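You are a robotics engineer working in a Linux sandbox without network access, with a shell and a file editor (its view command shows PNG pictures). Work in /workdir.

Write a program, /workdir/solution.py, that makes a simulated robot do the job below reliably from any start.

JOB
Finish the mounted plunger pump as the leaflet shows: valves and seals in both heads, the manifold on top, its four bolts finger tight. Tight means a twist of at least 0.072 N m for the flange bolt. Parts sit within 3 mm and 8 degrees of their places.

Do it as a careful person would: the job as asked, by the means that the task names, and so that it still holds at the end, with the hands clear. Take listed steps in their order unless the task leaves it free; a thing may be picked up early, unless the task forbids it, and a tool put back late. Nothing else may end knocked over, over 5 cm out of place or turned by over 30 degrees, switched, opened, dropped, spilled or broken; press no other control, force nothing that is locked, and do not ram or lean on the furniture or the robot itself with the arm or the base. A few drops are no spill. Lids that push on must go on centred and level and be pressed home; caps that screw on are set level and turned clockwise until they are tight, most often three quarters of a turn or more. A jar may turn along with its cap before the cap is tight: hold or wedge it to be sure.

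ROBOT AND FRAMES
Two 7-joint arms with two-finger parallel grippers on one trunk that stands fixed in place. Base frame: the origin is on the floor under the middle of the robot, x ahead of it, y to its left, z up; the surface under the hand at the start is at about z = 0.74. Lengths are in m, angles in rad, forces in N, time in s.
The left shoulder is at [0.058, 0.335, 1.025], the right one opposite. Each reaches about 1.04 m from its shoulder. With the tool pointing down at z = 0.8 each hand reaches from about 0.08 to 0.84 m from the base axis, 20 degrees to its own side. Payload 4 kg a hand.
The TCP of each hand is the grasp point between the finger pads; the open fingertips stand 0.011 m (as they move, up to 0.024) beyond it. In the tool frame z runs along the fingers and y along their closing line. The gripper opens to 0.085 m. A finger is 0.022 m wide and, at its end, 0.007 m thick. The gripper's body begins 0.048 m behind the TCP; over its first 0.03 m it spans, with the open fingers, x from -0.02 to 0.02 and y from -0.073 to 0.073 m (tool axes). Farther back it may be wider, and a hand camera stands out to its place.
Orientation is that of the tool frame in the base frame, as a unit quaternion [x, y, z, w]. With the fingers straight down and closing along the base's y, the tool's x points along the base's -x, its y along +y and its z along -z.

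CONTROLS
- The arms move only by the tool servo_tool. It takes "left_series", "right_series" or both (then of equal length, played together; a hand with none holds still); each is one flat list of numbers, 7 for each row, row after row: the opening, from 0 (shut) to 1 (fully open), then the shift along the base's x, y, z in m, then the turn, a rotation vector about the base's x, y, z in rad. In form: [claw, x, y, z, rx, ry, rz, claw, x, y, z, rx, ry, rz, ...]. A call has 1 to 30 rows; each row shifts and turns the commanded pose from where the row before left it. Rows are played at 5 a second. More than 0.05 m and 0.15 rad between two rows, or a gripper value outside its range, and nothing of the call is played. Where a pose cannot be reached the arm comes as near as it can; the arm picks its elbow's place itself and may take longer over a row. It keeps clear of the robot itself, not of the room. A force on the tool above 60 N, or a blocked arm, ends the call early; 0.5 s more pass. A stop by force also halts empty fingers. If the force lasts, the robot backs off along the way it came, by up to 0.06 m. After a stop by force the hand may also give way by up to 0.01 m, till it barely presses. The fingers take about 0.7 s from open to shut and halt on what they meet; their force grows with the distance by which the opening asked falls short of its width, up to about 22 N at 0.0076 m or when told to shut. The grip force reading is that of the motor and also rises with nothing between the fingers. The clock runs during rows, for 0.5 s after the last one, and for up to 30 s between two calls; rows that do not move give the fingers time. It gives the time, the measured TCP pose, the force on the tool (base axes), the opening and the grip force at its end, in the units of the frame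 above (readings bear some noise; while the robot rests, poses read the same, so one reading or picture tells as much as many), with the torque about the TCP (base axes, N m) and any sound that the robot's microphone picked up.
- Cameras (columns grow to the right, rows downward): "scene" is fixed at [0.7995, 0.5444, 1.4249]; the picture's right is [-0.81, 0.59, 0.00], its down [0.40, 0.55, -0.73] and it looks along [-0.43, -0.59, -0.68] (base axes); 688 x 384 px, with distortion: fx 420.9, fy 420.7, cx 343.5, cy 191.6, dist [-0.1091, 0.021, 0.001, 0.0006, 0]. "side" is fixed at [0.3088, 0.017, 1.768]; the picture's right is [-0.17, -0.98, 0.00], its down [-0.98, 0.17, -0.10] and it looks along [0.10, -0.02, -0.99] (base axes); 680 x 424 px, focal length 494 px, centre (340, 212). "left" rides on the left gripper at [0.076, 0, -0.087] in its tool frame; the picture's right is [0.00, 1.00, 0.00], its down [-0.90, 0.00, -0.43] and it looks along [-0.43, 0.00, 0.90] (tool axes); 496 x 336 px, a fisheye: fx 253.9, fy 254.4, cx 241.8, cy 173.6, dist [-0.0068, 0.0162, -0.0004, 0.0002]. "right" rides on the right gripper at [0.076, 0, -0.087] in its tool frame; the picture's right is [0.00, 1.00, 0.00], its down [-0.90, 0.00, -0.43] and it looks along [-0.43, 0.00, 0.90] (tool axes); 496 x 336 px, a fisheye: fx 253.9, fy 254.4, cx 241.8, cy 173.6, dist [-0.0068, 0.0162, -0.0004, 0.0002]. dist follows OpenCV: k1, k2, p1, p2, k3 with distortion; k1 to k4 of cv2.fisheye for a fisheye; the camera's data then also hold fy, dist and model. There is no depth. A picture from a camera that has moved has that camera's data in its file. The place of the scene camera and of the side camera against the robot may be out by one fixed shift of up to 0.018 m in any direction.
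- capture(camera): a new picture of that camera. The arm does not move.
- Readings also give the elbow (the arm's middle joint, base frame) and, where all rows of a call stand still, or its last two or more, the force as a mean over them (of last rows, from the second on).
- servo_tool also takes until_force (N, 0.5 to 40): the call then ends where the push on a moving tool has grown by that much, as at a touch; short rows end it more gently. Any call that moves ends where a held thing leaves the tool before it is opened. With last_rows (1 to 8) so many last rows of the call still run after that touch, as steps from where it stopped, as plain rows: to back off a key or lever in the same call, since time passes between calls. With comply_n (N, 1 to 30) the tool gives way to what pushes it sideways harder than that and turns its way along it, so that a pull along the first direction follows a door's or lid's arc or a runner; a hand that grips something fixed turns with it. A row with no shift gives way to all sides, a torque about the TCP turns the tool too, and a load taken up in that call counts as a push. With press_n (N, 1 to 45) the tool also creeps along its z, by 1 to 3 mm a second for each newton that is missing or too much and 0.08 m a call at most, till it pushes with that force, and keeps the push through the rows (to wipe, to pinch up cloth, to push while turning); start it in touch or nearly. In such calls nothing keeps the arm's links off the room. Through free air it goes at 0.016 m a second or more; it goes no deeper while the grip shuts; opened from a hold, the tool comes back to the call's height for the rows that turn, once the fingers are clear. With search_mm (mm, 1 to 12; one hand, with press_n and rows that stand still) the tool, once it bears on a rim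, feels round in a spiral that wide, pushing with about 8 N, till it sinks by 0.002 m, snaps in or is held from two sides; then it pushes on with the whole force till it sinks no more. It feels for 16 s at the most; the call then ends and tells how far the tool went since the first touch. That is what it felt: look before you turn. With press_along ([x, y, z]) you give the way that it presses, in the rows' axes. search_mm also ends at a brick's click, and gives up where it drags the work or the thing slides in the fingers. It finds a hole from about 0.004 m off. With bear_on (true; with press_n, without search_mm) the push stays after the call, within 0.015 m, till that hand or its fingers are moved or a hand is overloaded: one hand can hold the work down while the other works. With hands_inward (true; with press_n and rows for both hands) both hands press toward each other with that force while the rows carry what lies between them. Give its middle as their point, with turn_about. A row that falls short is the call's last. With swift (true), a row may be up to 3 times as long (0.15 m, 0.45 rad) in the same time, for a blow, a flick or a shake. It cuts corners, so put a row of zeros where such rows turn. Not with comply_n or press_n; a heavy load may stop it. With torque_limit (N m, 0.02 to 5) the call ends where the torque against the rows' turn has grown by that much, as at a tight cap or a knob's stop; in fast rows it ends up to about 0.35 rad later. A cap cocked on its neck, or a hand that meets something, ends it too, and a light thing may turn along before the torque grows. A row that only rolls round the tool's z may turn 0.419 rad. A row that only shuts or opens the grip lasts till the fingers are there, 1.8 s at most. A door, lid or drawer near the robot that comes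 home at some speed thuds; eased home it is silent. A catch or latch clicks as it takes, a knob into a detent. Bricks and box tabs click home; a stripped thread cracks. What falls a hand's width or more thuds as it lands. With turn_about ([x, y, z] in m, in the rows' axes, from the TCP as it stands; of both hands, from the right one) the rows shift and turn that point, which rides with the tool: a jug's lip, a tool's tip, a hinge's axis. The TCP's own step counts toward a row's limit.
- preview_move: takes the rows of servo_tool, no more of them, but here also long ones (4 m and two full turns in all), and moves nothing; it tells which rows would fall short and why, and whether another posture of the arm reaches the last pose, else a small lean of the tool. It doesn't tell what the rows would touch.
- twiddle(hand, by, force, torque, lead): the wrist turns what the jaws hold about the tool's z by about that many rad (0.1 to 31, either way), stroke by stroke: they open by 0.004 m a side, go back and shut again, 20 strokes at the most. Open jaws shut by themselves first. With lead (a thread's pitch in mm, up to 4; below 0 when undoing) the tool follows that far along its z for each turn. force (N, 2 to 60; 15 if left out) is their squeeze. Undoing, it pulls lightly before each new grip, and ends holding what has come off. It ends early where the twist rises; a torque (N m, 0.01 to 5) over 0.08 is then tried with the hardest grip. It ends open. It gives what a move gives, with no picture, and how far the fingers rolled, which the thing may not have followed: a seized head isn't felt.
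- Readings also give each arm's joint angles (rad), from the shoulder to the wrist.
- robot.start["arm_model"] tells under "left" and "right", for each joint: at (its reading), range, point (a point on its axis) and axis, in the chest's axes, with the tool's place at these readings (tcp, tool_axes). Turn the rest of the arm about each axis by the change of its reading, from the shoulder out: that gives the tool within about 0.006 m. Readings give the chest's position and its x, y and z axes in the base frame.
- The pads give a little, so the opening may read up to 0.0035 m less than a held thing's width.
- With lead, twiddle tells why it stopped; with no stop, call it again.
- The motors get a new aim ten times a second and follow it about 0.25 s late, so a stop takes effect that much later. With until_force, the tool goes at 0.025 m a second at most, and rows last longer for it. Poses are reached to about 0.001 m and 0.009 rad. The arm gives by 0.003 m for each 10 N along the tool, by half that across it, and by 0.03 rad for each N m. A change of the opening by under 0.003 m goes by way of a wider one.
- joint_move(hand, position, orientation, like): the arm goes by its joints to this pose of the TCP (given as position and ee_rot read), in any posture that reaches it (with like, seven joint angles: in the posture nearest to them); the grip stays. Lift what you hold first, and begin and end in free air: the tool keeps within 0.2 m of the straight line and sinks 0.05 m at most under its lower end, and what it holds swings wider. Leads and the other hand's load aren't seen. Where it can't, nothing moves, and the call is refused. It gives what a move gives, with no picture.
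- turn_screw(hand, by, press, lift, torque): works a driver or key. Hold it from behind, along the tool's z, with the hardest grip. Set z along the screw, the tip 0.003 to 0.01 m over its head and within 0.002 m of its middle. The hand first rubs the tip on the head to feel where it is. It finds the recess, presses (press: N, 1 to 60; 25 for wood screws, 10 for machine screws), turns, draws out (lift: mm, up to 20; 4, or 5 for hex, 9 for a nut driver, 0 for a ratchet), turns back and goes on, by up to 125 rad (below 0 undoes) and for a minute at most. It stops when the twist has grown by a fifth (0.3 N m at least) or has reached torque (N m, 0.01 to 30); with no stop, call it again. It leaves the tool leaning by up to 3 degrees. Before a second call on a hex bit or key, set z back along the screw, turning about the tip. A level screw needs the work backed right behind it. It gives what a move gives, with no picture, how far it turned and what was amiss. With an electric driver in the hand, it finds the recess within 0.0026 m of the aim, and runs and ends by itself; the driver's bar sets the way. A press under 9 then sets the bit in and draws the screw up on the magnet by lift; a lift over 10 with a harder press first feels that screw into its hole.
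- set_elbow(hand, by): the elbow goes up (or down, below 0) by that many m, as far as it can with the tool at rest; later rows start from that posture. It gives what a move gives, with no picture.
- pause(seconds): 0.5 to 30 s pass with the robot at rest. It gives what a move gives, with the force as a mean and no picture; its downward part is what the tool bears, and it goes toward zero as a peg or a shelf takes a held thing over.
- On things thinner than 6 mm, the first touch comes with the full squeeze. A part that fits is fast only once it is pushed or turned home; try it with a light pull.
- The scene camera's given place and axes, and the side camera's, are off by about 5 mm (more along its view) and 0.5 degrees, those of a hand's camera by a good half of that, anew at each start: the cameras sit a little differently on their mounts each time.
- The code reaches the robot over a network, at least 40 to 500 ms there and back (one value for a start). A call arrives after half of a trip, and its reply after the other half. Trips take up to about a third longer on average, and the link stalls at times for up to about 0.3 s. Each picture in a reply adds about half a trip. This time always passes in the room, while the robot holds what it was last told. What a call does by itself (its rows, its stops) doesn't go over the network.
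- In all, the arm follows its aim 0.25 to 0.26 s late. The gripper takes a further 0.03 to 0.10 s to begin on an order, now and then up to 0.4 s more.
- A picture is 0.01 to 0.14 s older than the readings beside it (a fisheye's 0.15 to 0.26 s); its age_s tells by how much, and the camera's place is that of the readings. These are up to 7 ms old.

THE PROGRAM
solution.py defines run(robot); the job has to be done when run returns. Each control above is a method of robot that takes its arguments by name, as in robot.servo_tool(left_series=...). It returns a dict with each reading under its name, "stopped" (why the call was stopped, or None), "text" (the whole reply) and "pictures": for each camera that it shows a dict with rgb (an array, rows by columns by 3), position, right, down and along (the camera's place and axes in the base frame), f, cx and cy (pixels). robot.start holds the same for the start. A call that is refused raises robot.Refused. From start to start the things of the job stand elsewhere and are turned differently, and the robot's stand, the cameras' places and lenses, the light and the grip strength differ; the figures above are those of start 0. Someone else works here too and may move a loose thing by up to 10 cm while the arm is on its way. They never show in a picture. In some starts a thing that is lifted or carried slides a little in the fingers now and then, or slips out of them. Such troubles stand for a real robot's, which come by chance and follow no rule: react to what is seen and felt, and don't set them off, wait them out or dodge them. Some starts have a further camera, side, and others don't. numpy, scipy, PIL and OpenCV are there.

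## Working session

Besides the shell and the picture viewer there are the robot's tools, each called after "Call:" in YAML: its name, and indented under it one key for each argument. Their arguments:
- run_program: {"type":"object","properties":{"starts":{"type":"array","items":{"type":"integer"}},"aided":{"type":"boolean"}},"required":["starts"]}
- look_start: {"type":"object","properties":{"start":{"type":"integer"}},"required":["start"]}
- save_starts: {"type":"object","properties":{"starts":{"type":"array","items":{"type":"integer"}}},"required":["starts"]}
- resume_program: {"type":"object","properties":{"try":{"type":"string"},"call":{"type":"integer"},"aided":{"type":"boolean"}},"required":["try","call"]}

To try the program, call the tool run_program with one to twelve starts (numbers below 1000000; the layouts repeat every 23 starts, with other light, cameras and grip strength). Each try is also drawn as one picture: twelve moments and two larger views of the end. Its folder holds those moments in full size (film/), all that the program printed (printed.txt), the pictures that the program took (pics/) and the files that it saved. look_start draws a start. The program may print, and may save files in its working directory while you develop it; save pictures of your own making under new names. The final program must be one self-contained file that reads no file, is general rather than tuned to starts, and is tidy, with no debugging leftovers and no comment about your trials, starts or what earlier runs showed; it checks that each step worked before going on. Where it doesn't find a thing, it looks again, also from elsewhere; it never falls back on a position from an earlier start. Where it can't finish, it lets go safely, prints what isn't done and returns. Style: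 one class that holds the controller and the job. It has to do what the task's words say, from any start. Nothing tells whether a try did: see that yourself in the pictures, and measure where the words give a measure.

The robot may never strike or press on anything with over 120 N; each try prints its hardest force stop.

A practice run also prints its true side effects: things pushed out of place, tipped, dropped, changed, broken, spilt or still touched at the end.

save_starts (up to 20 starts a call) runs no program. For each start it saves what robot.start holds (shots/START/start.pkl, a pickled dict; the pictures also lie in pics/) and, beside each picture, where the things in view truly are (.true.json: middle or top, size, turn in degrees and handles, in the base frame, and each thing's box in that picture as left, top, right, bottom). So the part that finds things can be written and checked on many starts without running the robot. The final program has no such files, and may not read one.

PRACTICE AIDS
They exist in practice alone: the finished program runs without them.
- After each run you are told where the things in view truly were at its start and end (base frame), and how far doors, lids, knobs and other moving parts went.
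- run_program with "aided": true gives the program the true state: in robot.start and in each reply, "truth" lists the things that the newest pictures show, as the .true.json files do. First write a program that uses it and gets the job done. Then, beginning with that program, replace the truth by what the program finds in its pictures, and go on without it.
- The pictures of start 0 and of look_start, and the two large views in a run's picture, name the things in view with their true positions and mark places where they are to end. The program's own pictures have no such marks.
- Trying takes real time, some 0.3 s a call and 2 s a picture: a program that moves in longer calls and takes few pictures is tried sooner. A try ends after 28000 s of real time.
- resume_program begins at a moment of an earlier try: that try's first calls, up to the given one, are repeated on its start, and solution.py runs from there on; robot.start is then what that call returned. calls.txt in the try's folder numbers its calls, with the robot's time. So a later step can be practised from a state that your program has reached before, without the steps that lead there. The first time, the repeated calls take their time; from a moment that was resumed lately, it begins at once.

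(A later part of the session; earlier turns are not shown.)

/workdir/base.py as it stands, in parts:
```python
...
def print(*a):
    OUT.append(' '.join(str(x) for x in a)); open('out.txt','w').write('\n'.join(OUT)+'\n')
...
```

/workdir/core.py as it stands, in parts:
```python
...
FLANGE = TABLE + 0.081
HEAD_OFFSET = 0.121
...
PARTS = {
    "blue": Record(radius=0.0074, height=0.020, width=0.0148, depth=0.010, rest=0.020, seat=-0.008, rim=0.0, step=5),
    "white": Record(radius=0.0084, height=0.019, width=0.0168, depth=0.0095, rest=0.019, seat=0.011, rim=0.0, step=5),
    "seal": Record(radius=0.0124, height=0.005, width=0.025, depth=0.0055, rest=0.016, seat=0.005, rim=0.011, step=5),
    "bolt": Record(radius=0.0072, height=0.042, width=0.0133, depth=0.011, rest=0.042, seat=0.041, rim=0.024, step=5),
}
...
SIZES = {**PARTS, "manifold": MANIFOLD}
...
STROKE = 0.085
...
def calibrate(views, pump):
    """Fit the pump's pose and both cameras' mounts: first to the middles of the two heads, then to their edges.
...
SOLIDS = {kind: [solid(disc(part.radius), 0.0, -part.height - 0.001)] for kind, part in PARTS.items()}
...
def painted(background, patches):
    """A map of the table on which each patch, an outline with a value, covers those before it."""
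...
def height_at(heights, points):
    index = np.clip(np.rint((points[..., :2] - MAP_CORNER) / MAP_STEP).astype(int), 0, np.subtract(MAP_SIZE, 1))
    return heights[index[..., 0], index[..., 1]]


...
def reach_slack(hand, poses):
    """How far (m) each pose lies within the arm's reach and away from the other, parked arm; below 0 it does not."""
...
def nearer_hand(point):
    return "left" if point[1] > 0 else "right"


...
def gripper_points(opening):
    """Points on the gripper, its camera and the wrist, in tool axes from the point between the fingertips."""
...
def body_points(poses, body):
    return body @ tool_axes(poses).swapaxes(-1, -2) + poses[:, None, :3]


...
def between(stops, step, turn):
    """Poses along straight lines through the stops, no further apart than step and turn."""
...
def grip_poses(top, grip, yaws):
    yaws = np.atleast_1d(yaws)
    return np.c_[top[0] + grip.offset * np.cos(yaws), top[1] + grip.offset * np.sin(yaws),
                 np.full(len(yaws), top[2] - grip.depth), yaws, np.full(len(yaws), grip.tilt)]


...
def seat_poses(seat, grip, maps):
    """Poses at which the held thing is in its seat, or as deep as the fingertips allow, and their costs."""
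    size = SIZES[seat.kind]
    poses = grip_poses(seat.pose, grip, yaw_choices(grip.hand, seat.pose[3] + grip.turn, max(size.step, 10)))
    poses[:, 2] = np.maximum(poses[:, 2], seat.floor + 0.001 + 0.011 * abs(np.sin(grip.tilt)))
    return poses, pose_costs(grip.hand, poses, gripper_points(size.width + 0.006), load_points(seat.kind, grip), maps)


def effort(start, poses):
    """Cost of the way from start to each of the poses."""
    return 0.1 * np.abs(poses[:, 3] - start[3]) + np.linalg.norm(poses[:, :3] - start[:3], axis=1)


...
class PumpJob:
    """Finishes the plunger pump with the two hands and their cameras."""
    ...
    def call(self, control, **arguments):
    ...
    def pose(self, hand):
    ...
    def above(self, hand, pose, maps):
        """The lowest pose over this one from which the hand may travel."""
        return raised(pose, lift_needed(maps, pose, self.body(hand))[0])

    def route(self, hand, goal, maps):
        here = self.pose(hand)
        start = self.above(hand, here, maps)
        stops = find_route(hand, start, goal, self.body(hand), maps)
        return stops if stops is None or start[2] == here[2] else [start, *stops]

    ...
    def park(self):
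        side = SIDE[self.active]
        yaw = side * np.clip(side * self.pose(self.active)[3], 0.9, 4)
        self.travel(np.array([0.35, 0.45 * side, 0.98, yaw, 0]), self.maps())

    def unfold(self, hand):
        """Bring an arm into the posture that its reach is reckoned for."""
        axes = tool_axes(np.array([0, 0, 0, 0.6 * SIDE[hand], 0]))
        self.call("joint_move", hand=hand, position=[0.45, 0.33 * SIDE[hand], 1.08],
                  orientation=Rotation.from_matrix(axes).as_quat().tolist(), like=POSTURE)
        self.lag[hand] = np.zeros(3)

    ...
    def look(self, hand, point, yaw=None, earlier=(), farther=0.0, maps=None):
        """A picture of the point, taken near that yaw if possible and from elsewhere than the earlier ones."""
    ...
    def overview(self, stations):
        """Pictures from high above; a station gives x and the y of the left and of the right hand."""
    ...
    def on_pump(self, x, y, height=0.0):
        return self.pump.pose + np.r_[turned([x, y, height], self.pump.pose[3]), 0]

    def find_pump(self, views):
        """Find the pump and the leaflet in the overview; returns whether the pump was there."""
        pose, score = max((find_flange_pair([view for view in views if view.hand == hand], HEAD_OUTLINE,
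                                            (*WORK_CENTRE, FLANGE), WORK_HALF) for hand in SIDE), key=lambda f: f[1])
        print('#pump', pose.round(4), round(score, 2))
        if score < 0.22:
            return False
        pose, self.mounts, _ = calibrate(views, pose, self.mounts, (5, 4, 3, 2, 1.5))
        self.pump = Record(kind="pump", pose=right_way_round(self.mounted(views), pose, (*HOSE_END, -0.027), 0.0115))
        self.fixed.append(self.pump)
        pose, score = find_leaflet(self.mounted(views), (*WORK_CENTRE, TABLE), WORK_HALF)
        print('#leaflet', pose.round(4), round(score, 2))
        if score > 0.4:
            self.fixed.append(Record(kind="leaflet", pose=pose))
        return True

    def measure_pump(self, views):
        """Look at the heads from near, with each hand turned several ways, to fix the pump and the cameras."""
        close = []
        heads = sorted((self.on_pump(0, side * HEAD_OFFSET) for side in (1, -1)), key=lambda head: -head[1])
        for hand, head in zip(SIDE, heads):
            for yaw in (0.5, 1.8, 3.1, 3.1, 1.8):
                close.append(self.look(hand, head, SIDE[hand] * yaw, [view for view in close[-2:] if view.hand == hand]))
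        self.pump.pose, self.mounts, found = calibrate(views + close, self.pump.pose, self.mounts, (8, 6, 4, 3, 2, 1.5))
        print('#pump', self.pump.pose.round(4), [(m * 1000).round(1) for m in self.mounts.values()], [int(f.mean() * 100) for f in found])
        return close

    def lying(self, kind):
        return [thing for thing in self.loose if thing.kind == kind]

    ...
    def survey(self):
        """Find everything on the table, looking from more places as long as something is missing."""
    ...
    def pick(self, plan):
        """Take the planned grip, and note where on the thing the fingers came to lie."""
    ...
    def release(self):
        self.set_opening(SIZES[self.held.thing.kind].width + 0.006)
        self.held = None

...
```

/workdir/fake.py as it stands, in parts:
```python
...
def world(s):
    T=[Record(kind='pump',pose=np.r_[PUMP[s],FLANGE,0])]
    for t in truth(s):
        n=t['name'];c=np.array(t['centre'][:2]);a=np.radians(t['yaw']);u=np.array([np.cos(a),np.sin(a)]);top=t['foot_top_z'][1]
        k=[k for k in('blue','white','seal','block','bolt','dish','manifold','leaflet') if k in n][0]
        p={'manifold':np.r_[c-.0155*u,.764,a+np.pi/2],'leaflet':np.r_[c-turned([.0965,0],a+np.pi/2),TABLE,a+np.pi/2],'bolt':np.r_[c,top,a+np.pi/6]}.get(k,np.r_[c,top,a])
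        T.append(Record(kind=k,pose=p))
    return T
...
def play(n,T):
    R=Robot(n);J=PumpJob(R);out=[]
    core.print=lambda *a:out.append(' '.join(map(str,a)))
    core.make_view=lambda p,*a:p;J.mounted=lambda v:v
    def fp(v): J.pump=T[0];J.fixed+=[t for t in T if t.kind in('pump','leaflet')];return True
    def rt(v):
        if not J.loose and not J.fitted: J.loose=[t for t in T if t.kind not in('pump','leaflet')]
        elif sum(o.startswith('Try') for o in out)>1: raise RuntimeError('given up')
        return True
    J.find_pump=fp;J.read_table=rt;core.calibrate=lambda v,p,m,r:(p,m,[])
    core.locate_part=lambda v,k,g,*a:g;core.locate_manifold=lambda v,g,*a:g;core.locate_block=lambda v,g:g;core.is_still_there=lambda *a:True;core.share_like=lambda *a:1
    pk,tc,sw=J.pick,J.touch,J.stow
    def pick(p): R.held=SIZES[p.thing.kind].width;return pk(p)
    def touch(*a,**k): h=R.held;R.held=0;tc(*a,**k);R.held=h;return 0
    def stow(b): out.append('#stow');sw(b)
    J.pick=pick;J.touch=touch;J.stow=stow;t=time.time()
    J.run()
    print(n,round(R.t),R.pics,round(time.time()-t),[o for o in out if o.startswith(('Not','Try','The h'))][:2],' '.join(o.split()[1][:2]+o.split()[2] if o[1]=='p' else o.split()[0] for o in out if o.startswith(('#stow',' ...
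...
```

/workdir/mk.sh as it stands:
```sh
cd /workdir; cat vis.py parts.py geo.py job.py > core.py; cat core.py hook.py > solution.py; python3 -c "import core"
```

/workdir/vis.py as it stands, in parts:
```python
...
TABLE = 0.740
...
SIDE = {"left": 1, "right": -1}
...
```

View /tmp/a.png

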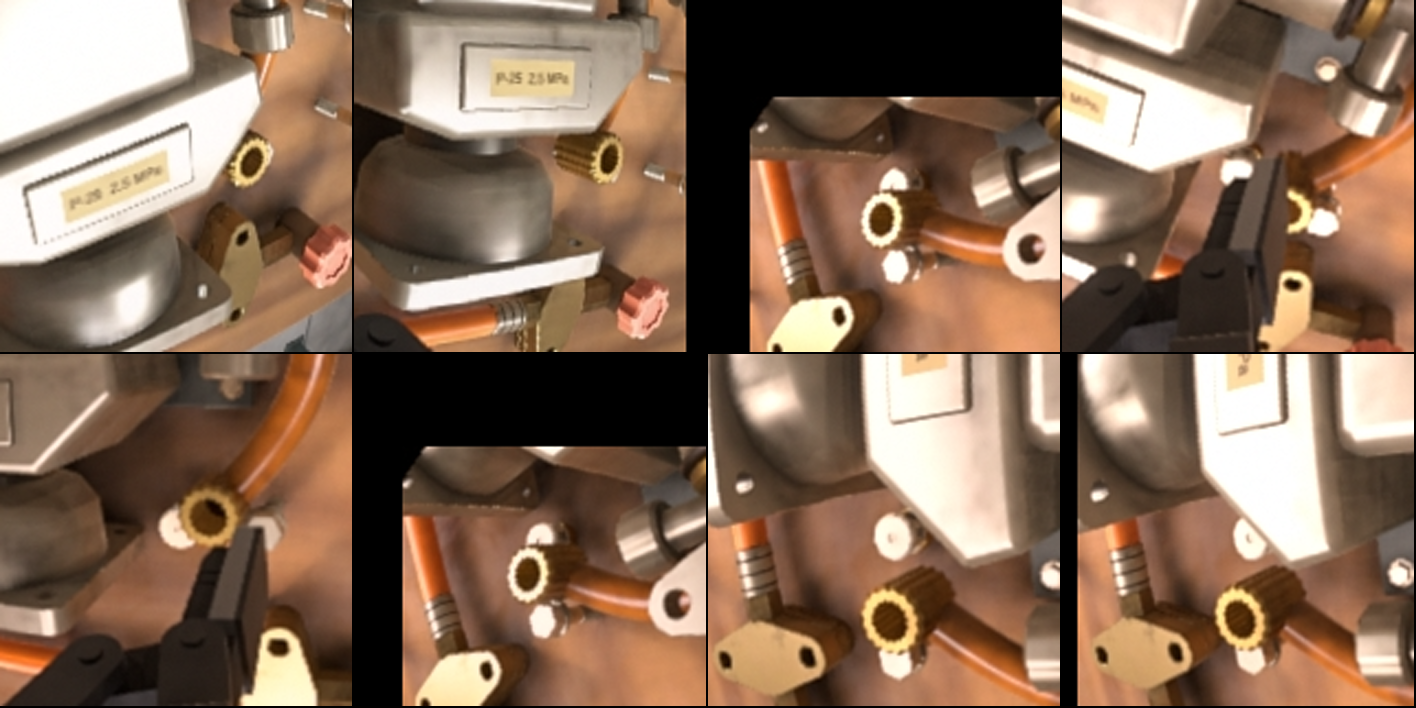

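```bash
cd /workdir; cat > t19.py <<'E'
from fake import *
from scipy.ndimage import distance_transform_edt as edt
np.set_printoptions(precision=3,suppress=True,linewidth=200)
T=world(1);p=T[0].pose
w=min((t for t in T if t.kind=='white'),key=lambda t:np.linalg.norm((t.pose-p)[:2]))
# exact 3D clearance to the pump's prisms
import matplotlib
def clear(Q):
    best=np.full(Q.shape[:-1],1.)
    for so,F in zip(SOL,FIELD):
        d=height_at(F,Q);dz=np.maximum(np.maximum(Q[...,2]-(p[2]+so.top),p[2]+so.underside-Q[...,2]),0)
        best=np.minimum(best,np.hypot(d,dz))
    return best.min(-1),(Q[...,2]-TABLE).min(-1)
E
sed -i '/matplotlib/d' t19.py; cat >> t19.py <<'E'
SOL=[so for so in SOLIDS['pump'] if np.linalg.norm(so.outline+p[:2]-w.pose[:2],axis=1).min()<.05]
FIELD=[(edt(painted(1,[(so.outline+p[:2],0)]))*.001).astype(np.float32) for so in SOL]
out=[]
for tilt in np.radians([30,38,45,52,60,65,70,75,-45,-52,-60,-65,-70]):
  for gap in (.003,.002):
    B=gripper_points(.0168+2*gap);near=B[B[:,2]>-.11]
    for z in (.0125,.011,.0095):
      for reach in (.002,.004):   # how far the pad passes the axis at 16 mm height
        s=np.sign(tilt);t=abs(tilt)
        off=s*(reach-min((.016-z)/np.tan(t),.011*np.cos(t)))
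        g=Record(tilt=tilt,offset=off,depth=.019-z)
        yaws=np.radians(np.arange(0,90,3)+(180 if s<0 else 0));P=grip_poses(w.pose,g,yaws)
        c,_=clear(body_points(P,near));tb=(body_points(P,B)[...,2]-TABLE).min(-1)
        sl=[np.max([reach_slack(h,P+[0,0,0,k*2*np.pi,0]) for k in(-1,0,1)],0) for h in SIDE]
        for i in range(len(P)):
            if tb[i]>.0007: out.append((round(c[i]*1000,1),round(np.degrees(tilt)),gap,z,reach,round(np.degrees(yaws[i])),round(sl[0][i],3),round(sl[1][i],3),round(tb[i]*1000,1)))
out.sort(reverse=True);seen=set()
for o in out:
    k=(o[1],o[2],o[4])
    if k not in seen and max(o[6:8])>0 and o[0]>0: seen.add(k);print(*o)
E
python t19.py
```

```text
2.0 -52 0.002 0.0095 0.002 219 0.04 0.098 0.8
2.0 -60 0.002 0.011 0.002 222 0.013 0.072 1.5
2.0 -65 0.003 0.011 0.002 225 -0.007 0.06 1.0
2.0 -65 0.002 0.011 0.002 228 -0.018 0.064 1.0
2.0 -70 0.002 0.0125 0.002 225 -0.014 0.045 2.2
1.9 -70 0.003 0.0125 0.002 228 -0.025 0.051 2.2
1.7 -65 0.002 0.011 0.004 231 -0.027 0.069 1.0
1.6 -70 0.002 0.0125 0.004 231 -0.034 0.056 2.2
1.3 38 0.002 0.0095 0.002 33 0.092 -0.019 2.7
1.3 -45 0.002 0.0095 0.002 216 0.066 0.124 1.7
1.0 38 0.002 0.0095 0.004 24 0.111 0.006 2.7
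1.0 30 0.002 0.011 0.002 27 0.111 -0.003 5.5
1.0 -45 0.003 0.0095 0.002 219 0.056 0.125 1.7
1.0 -45 0.002 0.011 0.004 207 0.089 0.124 3.2
1.0 -52 0.003 0.0095 0.002 222 0.029 0.1 0.8
1.0 -52 0.002 0.011 0.004 210 0.076 0.096 2.3
1.0 -60 0.003 0.011 0.002 225 0.002 0.075 1.5
1.0 -60 0.002 0.011 0.004 210 0.063 0.064 1.5
1.0 -65 0.003 0.011 0.004 234 -0.036 0.073 1.0
1.0 -70 0.003 0.0125 0.004 234 -0.044 0.061 2.2
0.8 38 0.003 0.0095 0.002 36 0.083 -0.027 2.7
0.5 30 0.003 0.0095 0.002 30 0.107 -0.01 4.0
0.5 -60 0.003 0.011 0.004 231 -0.017 0.083 1.5
0.3 -52 0.003 0.0095 0.004 228 0.011 0.105 0.8
```

```bash
cd /workdir; python - <<'E'
s=open('job.py').read()
s=s.replace("pose, self.mounts, _ = calibrate(views, pose, self.mounts, (5, 4, 3, 2, 1.5))","pose, self.mounts, _ = calibrate(views, pose)")
s=s.replace("self.pump.pose, self.mounts, found = calibrate(views + close, self.pump.pose, self.mounts, (8, 6, 4, 3, 2, 1.5))","self.pump.pose, self.mounts, found = calibrate(views + close, self.pump.pose)")
s=s.replace("[int(f.mean() * 100) for f in found])","(found[-10:] * 100).astype(int))")
open('job.py','w').write(s)
E
sed -i 's/core.calibrate=lambda v,p,m,r:(p,m,\[\])/core.calibrate=lambda v,p:(p,J.mounts,np.ones(len(v)))/' fake.py
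cat > drop.py <<'E'

def _assemble(self):
    rng=np.random.default_rng(int(abs(self.state['left_position'][0])*1e4))
    for hand in sorted(SIDE, key=lambda hand: SIDE[hand] * self.state[f"{hand}_position"][1]):
        self.unfold(hand)
    self.survey()
    for kind in ("blue","white","seal","bolt","bolt","white"):
      try:
        seat=Record(kind=kind, pose=self.on_pump(0, rng.choice([-1,1]) * HEAD_OFFSET, PARTS[kind].seat), floor=FLANGE)
        plan=self.plan(self.lying(kind),seat);self.pick(plan)
        grip,maps=plan.grip,self.maps()
        poses,costs=seat_poses(seat,grip,maps);goal=poses[np.argmin(np.minimum(costs,20)+effort(self.pose(grip.hand),poses)+100*(reach_slack(grip.hand,poses)<0))]
        stops=self.route(grip.hand,self.above(grip.hand,goal,maps),maps)
        path=np.vstack(between([self.pose(grip.hand),*np.repeat(stops,3,axis=0)],.04,.135))[:30]
        rows=self.rows(grip.hand,path);k=rng.integers(2,max(3,int(len(rows)*.6)));rows[k:,0]=(SIZES[kind].width+.004)/STROKE
        self.call("servo_tool",**{grip.hand+"_series":rows.ravel().tolist()});self.release()
        print('#drop',kind,k,len(rows),path[k].round(3))
      except RuntimeError as e:
        print('#err',e)
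        if self.held: self.release()
    self.park()
    self.overview([(0.5, 0.33, -0.11), (0.36, 0.33, -0.11), (0.36, 0.11, -0.33),(0.5, 0.11, -0.33), (0.64, 0.11, -0.33), (0.64, 0.33, -0.11)])
    seen={}
    for e in self.robot.log[-20:]:
        for x in (e['reply'] or {}).get('truth') or []:
            if x['size'][0]<.03: seen[tuple(np.round(x['centre'],2))]=x
    for x in seen.values():
        c=np.array(x['centre'])
        if c[2]>.7 and (x['tilt']>10 or 'seal' in x['name'] and c[2]<.751 or c[2]>.77):
            print('#fallen',x)
            vs=[]
            try:
                for _ in range(3): vs.append(self.look(nearer_hand(c),c,None,vs))
            except RuntimeError as e: print('#err',e)
PumpJob.assemble=_assemble
E
sh mk.sh; cat core.py drop.py hook.py > solution.py
```

```text
(no output)
```

Call:
run_program:
  starts: [276,281,283,285,289,296]
  aided: true

```text
start 276: the program ran to its end; ended at 260 s after 149 calls; force stops 0; side effects: none; picture: runs/017_start276/film.png
truly, at the start (base frame, m): blue suction valve middle [0.552, 0.252, 0.75], turned 137.0 degrees; white delivery valve middle [0.609, 0.136, 0.75], turned -58.0 degrees; black port seal middle [0.47, 0.291, 0.753], turned -95.0 degrees; blue suction valve middle [0.306, 0.046, 0.75], turned -126.0 degrees; white delivery valve middle [0.354, 0.091, 0.75], turned 103.0 degrees; black port seal middle [0.474, 0.336, 0.753], turned -95.0 degrees; delivery manifold middle [0.335, -0.17, 0.764], turned -95.0 degrees; flange bolt middle [0.527, -0.222, 0.761], turned 31.0 degrees; flange bolt middle [0.634, -0.094, 0.761], turned 6.0 degrees; flange bolt middle [0.655, -0.04, 0.761], turned 166.0 degrees; flange bolt middle [0.49, -0.155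, 0.761], turned -121.0 degrees; drilled bolt block middle [0.455, -0.25, 0.754], turned -90.0 degrees; red valve dish middle [0.433, 0.317, 0.746], turned -95.0 degrees
truly, at the end (base frame, m): blue suction valve middle [0.515, 0.269, 0.75], turned 4.0 degrees; white delivery valve middle [0.588, 0.129, 0.749], turned -76.0 degrees; black port seal middle [0.479, 0.223, 0.742], turned -103.0 degrees; blue suction valve middle [0.306, 0.046, 0.75], turned -126.0 degrees; white delivery valve middle [0.354, 0.057, 0.749], turned -180.0 degrees; black port seal middle [0.474, 0.336, 0.753], turned -95.0 degrees; delivery manifold middle [0.335, -0.17, 0.764], turned -95.0 degrees; flange bolt middle [0.526, -0.22, 0.761], turned 21.0 degrees; flange bolt middle [0.634, -0.094, 0.761], turned 6.0 degrees; flange bolt middle [0.655, -0.04, 0.761], turned 166.0 degrees; flange bolt middle [0.49, -0.155, 0.761], turned -124.0 degrees; pump leaflet middle [0.81, -0.043, 0.873], turned -91.0 degrees; red valve dish middle [0.432, 0.317, 0.746], turned -95.0 degrees; drilled bolt block middle [0.455, -0.25, 0.754], turned -90.0 degrees
[  256.8] The pump is finished.

start 281: the program ran to its end; ended at 276 s after 161 calls; force stops 0; side effects: none; picture: runs/017_start281/film.png
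truly, at the start (base frame, m): blue suction valve middle [0.408, 0.131, 0.75], turned -76.0 degrees; white delivery valve middle [0.548, 0.23, 0.75], turned -83.0 degrees; black port seal middle [0.485, 0.267, 0.753], turned -90.0 degrees; blue suction valve middle [0.415, 0.165, 0.75], turned 96.0 degrees; white delivery valve middle [0.514, 0.172, 0.75], turned 115.0 degrees; black port seal middle [0.485, 0.313, 0.753], turned -90.0 degrees; delivery manifold middle [0.299, 0.066, 0.764], turned -88.0 degrees; flange bolt middle [0.337, -0.194, 0.761], turned -11.0 degrees; flange bolt middle [0.445, -0.154, 0.761], turned 57.0 degrees; flange bolt middle [0.574, -0.198, 0.761], turned -133.0 degrees; flange bolt middle [0.308, -0.423, 0.761], turned -63.0 degrees; red valve dish middle [0.445, 0.29, 0.746], turned -90.0 degrees; pump leaflet middle [0.75, 0.118, 0.873], turned -110.0 degrees; drilled bolt block middle [0.455, -0.3, 0.754], turned -90.0 degrees
truly, at the end (base frame, m): blue suction valve middle [0.482, 0.177, 0.748], turned 108.0 degrees; white delivery valve middle [0.511, 0.212, 0.749], turned -173.0 degrees; black port seal middle [0.497, 0.24, 0.752], turned 159.0 degrees; blue suction valve middle [0.415, 0.165, 0.75], turned 96.0 degrees; white delivery valve middle [0.56, 0.104, 0.748], turned -66.0 degrees; black port seal middle [0.485, 0.313, 0.753], turned -90.0 degrees; delivery manifold middle [0.299, 0.066, 0.764], turned -88.0 degrees; flange bolt middle [0.337, -0.194, 0.761], turned -11.0 degrees; flange bolt middle [0.488, -0.075, 0.753], turned -15.0 degrees; flange bolt middle [0.574, -0.198, 0.761], turned -133.0 degrees; flange bolt middle [0.355, -0.306, 0.745], turned -159.0 degrees; drilled bolt block middle [0.455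, -0.3, 0.754], turned -90.0 degrees; red valve dish middle [0.445, 0.29, 0.746], turned -90.0 degrees
[  273.0] The pump is finished.

start 283: the program ran to its end; ended at 271 s after 156 calls; force stops 0; side effects: none; picture: runs/017_start283/film.png
truly, at the start (base frame, m): blue suction valve middle [0.545, 0.404, 0.75], turned -56.0 degrees; white delivery valve middle [0.514, 0.149, 0.75], turned 47.0 degrees; black port seal middle [0.595, 0.269, 0.753], turned -94.0 degrees; blue suction valve middle [0.584, 0.152, 0.75], turned -62.0 degrees; white delivery valve middle [0.521, 0.096, 0.75], turned 133.0 degrees; black port seal middle [0.598, 0.315, 0.753], turned -94.0 degrees; delivery manifold middle [0.393, 0.02, 0.764], turned -91.0 degrees; flange bolt middle [0.524, -0.116, 0.761], turned 42.0 degrees; flange bolt middle [0.471, -0.361, 0.761], turned -110.0 degrees; flange bolt middle [0.472, -0.041, 0.761], turned 123.0 degrees; flange bolt middle [0.522, -0.169, 0.761], turned -132.0 degrees; red valve dish middle [0.556, 0.295, 0.746], turned -94.0 degrees; pump leaflet middle [0.771, 0.132, 0.873], turned -87.0 degrees; drilled bolt block middle [0.555, -0.3, 0.754], turned -90.0 degrees
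truly, at the end (base frame, m): blue suction valve middle [0.552, 0.331, 0.754], turned -21.0 degrees; white delivery valve middle [0.581, 0.177, 0.748], turned 60.0 degrees; black port seal middle [0.603, 0.208, 0.742], turned 142.0 degrees; blue suction valve middle [0.587, 0.152, 0.75], turned -62.0 degrees; white delivery valve middle [0.545, 0.142, 0.749], turned 153.0 degrees; black port seal middle [0.598, 0.315, 0.753], turned -94.0 degrees; delivery manifold middle [0.393, 0.02, 0.764], turned -91.0 degrees; flange bolt middle [0.524, -0.116, 0.761], turned 42.0 degrees; flange bolt middle [0.492, -0.213, 0.745], turned 41.0 degrees; flange bolt middle [0.472, -0.041, 0.761], turned 123.0 degrees; flange bolt middle [0.558, -0.18, 0.745], turned -72.0 degrees; drilled bolt block middle [0.555, -0.3, 0.754], turned -90.0 degrees; red valve dish middle [0.556, 0.295, 0.746], turned -94.0 degrees
[  267.4] The pump is finished.

start 285: the program ran to its end; ended at 275 s after 150 calls; force stops 0; side effects: none; picture: runs/017_start285/film.png
truly, at the start (base frame, m): blue suction valve middle [0.563, 0.335, 0.75], turned 141.0 degrees; white delivery valve middle [0.336, 0.325, 0.75], turned -168.0 degrees; black port seal middle [0.485, 0.317, 0.753], turned -90.0 degrees; blue suction valve middle [0.371, 0.085, 0.75], turned -31.0 degrees; white delivery valve middle [0.396, 0.492, 0.75], turned -109.0 degrees; black port seal middle [0.485, 0.363, 0.753], turned -90.0 degrees; delivery manifold middle [0.288, 0.11, 0.764], turned -91.0 degrees; flange bolt middle [0.408, -0.045, 0.761], turned 49.0 degrees; flange bolt middle [0.552, -0.233, 0.761], turned 37.0 degrees; flange bolt middle [0.356, -0.174, 0.761], turned -62.0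 degrees; flange bolt middle [0.527, -0.315, 0.761], turned 110.0 degrees; red valve dish middle [0.445, 0.34, 0.746], turned -90.0 degrees; drilled bolt block middle [0.455, -0.25, 0.754], turned -90.0 degrees; pump leaflet middle [0.763, 0.127, 0.873], turned -106.0 degrees
truly, at the end (base frame, m): blue suction valve middle [0.53, 0.293, 0.748], turned 156.0 degrees; white delivery valve middle [0.346, 0.411, 0.749], turned -158.0 degrees; black port seal middle [0.496, 0.33, 0.751], turned -2.0 degrees; blue suction valve middle [0.371, 0.085, 0.75], turned -31.0 degrees; white delivery valve middle [0.442, 0.284, 0.753], turned -108.0 degrees; black port seal middle [0.485, 0.363, 0.753], turned -90.0 degrees; delivery manifold middle [0.288, 0.11, 0.764], turned -91.0 degrees; flange bolt middle [0.408, -0.045, 0.761], turned 49.0 degrees; flange bolt middle [0.552, -0.233, 0.761], turned 37.0 degrees; flange bolt middle [0.338, -0.138, 0.745], turned 132.0 degrees; flange bolt middle [0.525, -0.316, 0.761], turned 64.0 degrees; red valve dish middle [0.445, 0.34, 0.746], turned -90.0 degrees; drilled bolt block middle [0.455, -0.25, 0.754], turned -90.0 degrees
[  271.2] The pump is finished.

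start 289: the program ran to its end; ended at 283 s after 149 calls; force stops 0; side effects: none; picture: runs/017_start289/film.png
truly, at the start (base frame, m): blue suction valve middle [0.412, 0.119, 0.75], turned 78.0 degrees; white delivery valve middle [0.519, 0.14, 0.75], turned -177.0 degrees; black port seal middle [0.478, 0.243, 0.753], turned -88.0 degrees; blue suction valve middle [0.46, 0.12, 0.75], turned -100.0 degrees; white delivery valve middle [0.646, 0.2, 0.75], turned 123.0 degrees; black port seal middle [0.476, 0.289, 0.753], turned -88.0 degrees; delivery manifold middle [0.318, -0.037, 0.764], turned 85.0 degrees; flange bolt middle [0.553, -0.305, 0.761], turned 3.0 degrees; flange bolt middle [0.349, -0.269, 0.761], turned -106.0 degrees; flange bolt middle [0.426, -0.161, 0.761], turned -85.0 degrees; flange bolt middle [0.589, -0.405, 0.761], turned -14.0 degrees; drilled bolt block middle [0.455, -0.35, 0.754], turned -90.0 degrees; red valve dish middle [0.438, 0.265, 0.746], turned -88.0 degrees; pump leaflet middle [0.738, -0.102, 0.873], turned -73.0 degrees
truly, at the end (base frame, m): blue suction valve middle [0.412, 0.169, 0.748], turned 171.0 degrees; white delivery valve middle [0.353, 0.124, 0.748], turned -167.0 degrees; black port seal middle [0.477, 0.243, 0.753], turned -96.0 degrees; blue suction valve middle [0.46, 0.12, 0.75], turned -100.0 degrees; white delivery valve middle [0.574, 0.088, 0.749], turned -101.0 degrees; black port seal middle [0.476, 0.289, 0.753], turned -88.0 degrees; delivery manifold middle [0.318, -0.037, 0.764], turned 85.0 degrees; flange bolt middle [0.53, -0.242, 0.745], turned 154.0 degrees; flange bolt middle [0.349, -0.267, 0.761], turned -96.0 degrees; flange bolt middle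 [0.426, -0.161, 0.761], turned -85.0 degrees; flange bolt middle [0.589, -0.405, 0.761], turned -14.0 degrees; drilled bolt block middle [0.455, -0.35, 0.754], turned -90.0 degrees; red valve dish middle [0.437, 0.264, 0.746], turned -88.0 degrees
[  279.8] The pump is finished.

start 296: the program ran to its end; ended at 257 s after 140 calls; force stops 0; side effects: none; picture: runs/017_start296/film.png
truly, at the start (base frame, m): blue suction valve middle [0.399, 0.356, 0.75], turned 66.0 degrees; white delivery valve middle [0.418, 0.24, 0.75], turned -60.0 degrees; black port seal middle [0.555, 0.345, 0.753], turned -91.0 degrees; blue suction valve middle [0.487, 0.243, 0.75], turned -134.0 degrees; white delivery valve middle [0.35, 0.344, 0.75], turned -86.0 degrees; black port seal middle [0.556, 0.391, 0.753], turned -91.0 degrees; delivery manifold middle [0.352, 0.135, 0.764], turned -91.0 degrees; flange bolt middle [0.485, -0.03, 0.761], turned -171.0 degrees; flange bolt middle [0.42, -0.143, 0.761], turned -121.0 degrees; flange bolt middle [0.379, -0.123, 0.761], turned -5.0 degrees; flange bolt middle [0.44, -0.105, 0.761], turned 155.0 degrees; red valve dish middle [0.516, 0.369, 0.746], turned -91.0 degrees; drilled bolt block middle [0.505, -0.2, 0.754], turned -90.0 degrees; pump leaflet middle [0.77, 0.203, 0.873], turned -76.0 degrees
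truly, at the end (base frame, m): blue suction valve middle [0.399, 0.356, 0.75], turned 66.0 degrees; white delivery valve middle [0.467, 0.27, 0.75], turned -39.0 degrees; black port seal middle [0.555, 0.345, 0.753], turned -91.0 degrees; blue suction valve middle [0.571, 0.226, 0.748], turned -80.0 degrees; white delivery valve middle [0.364, 0.322, 0.749], turned -44.0 degrees; black port seal middle [0.556, 0.391, 0.753], turned -91.0 degrees; delivery manifold middle [0.352, 0.135, 0.764], turned -91.0 degrees; flange bolt middle [0.485, -0.03, 0.761], turned -171.0 degrees; flange bolt middle [0.511, -0.092, 0.745], turned -74.0 degrees; flange bolt middle [0.379, -0.123, 0.761], turned -5.0 degrees; flange bolt middle [0.443, -0.105, 0.761], turned 120.0 degrees; red valve dish middle [0.516, 0.369, 0.746], turned -91.0 degrees; drilled bolt block middle [0.505, -0.2, 0.754], turned -90.0 degrees
[  253.7] The pump is finished.
```

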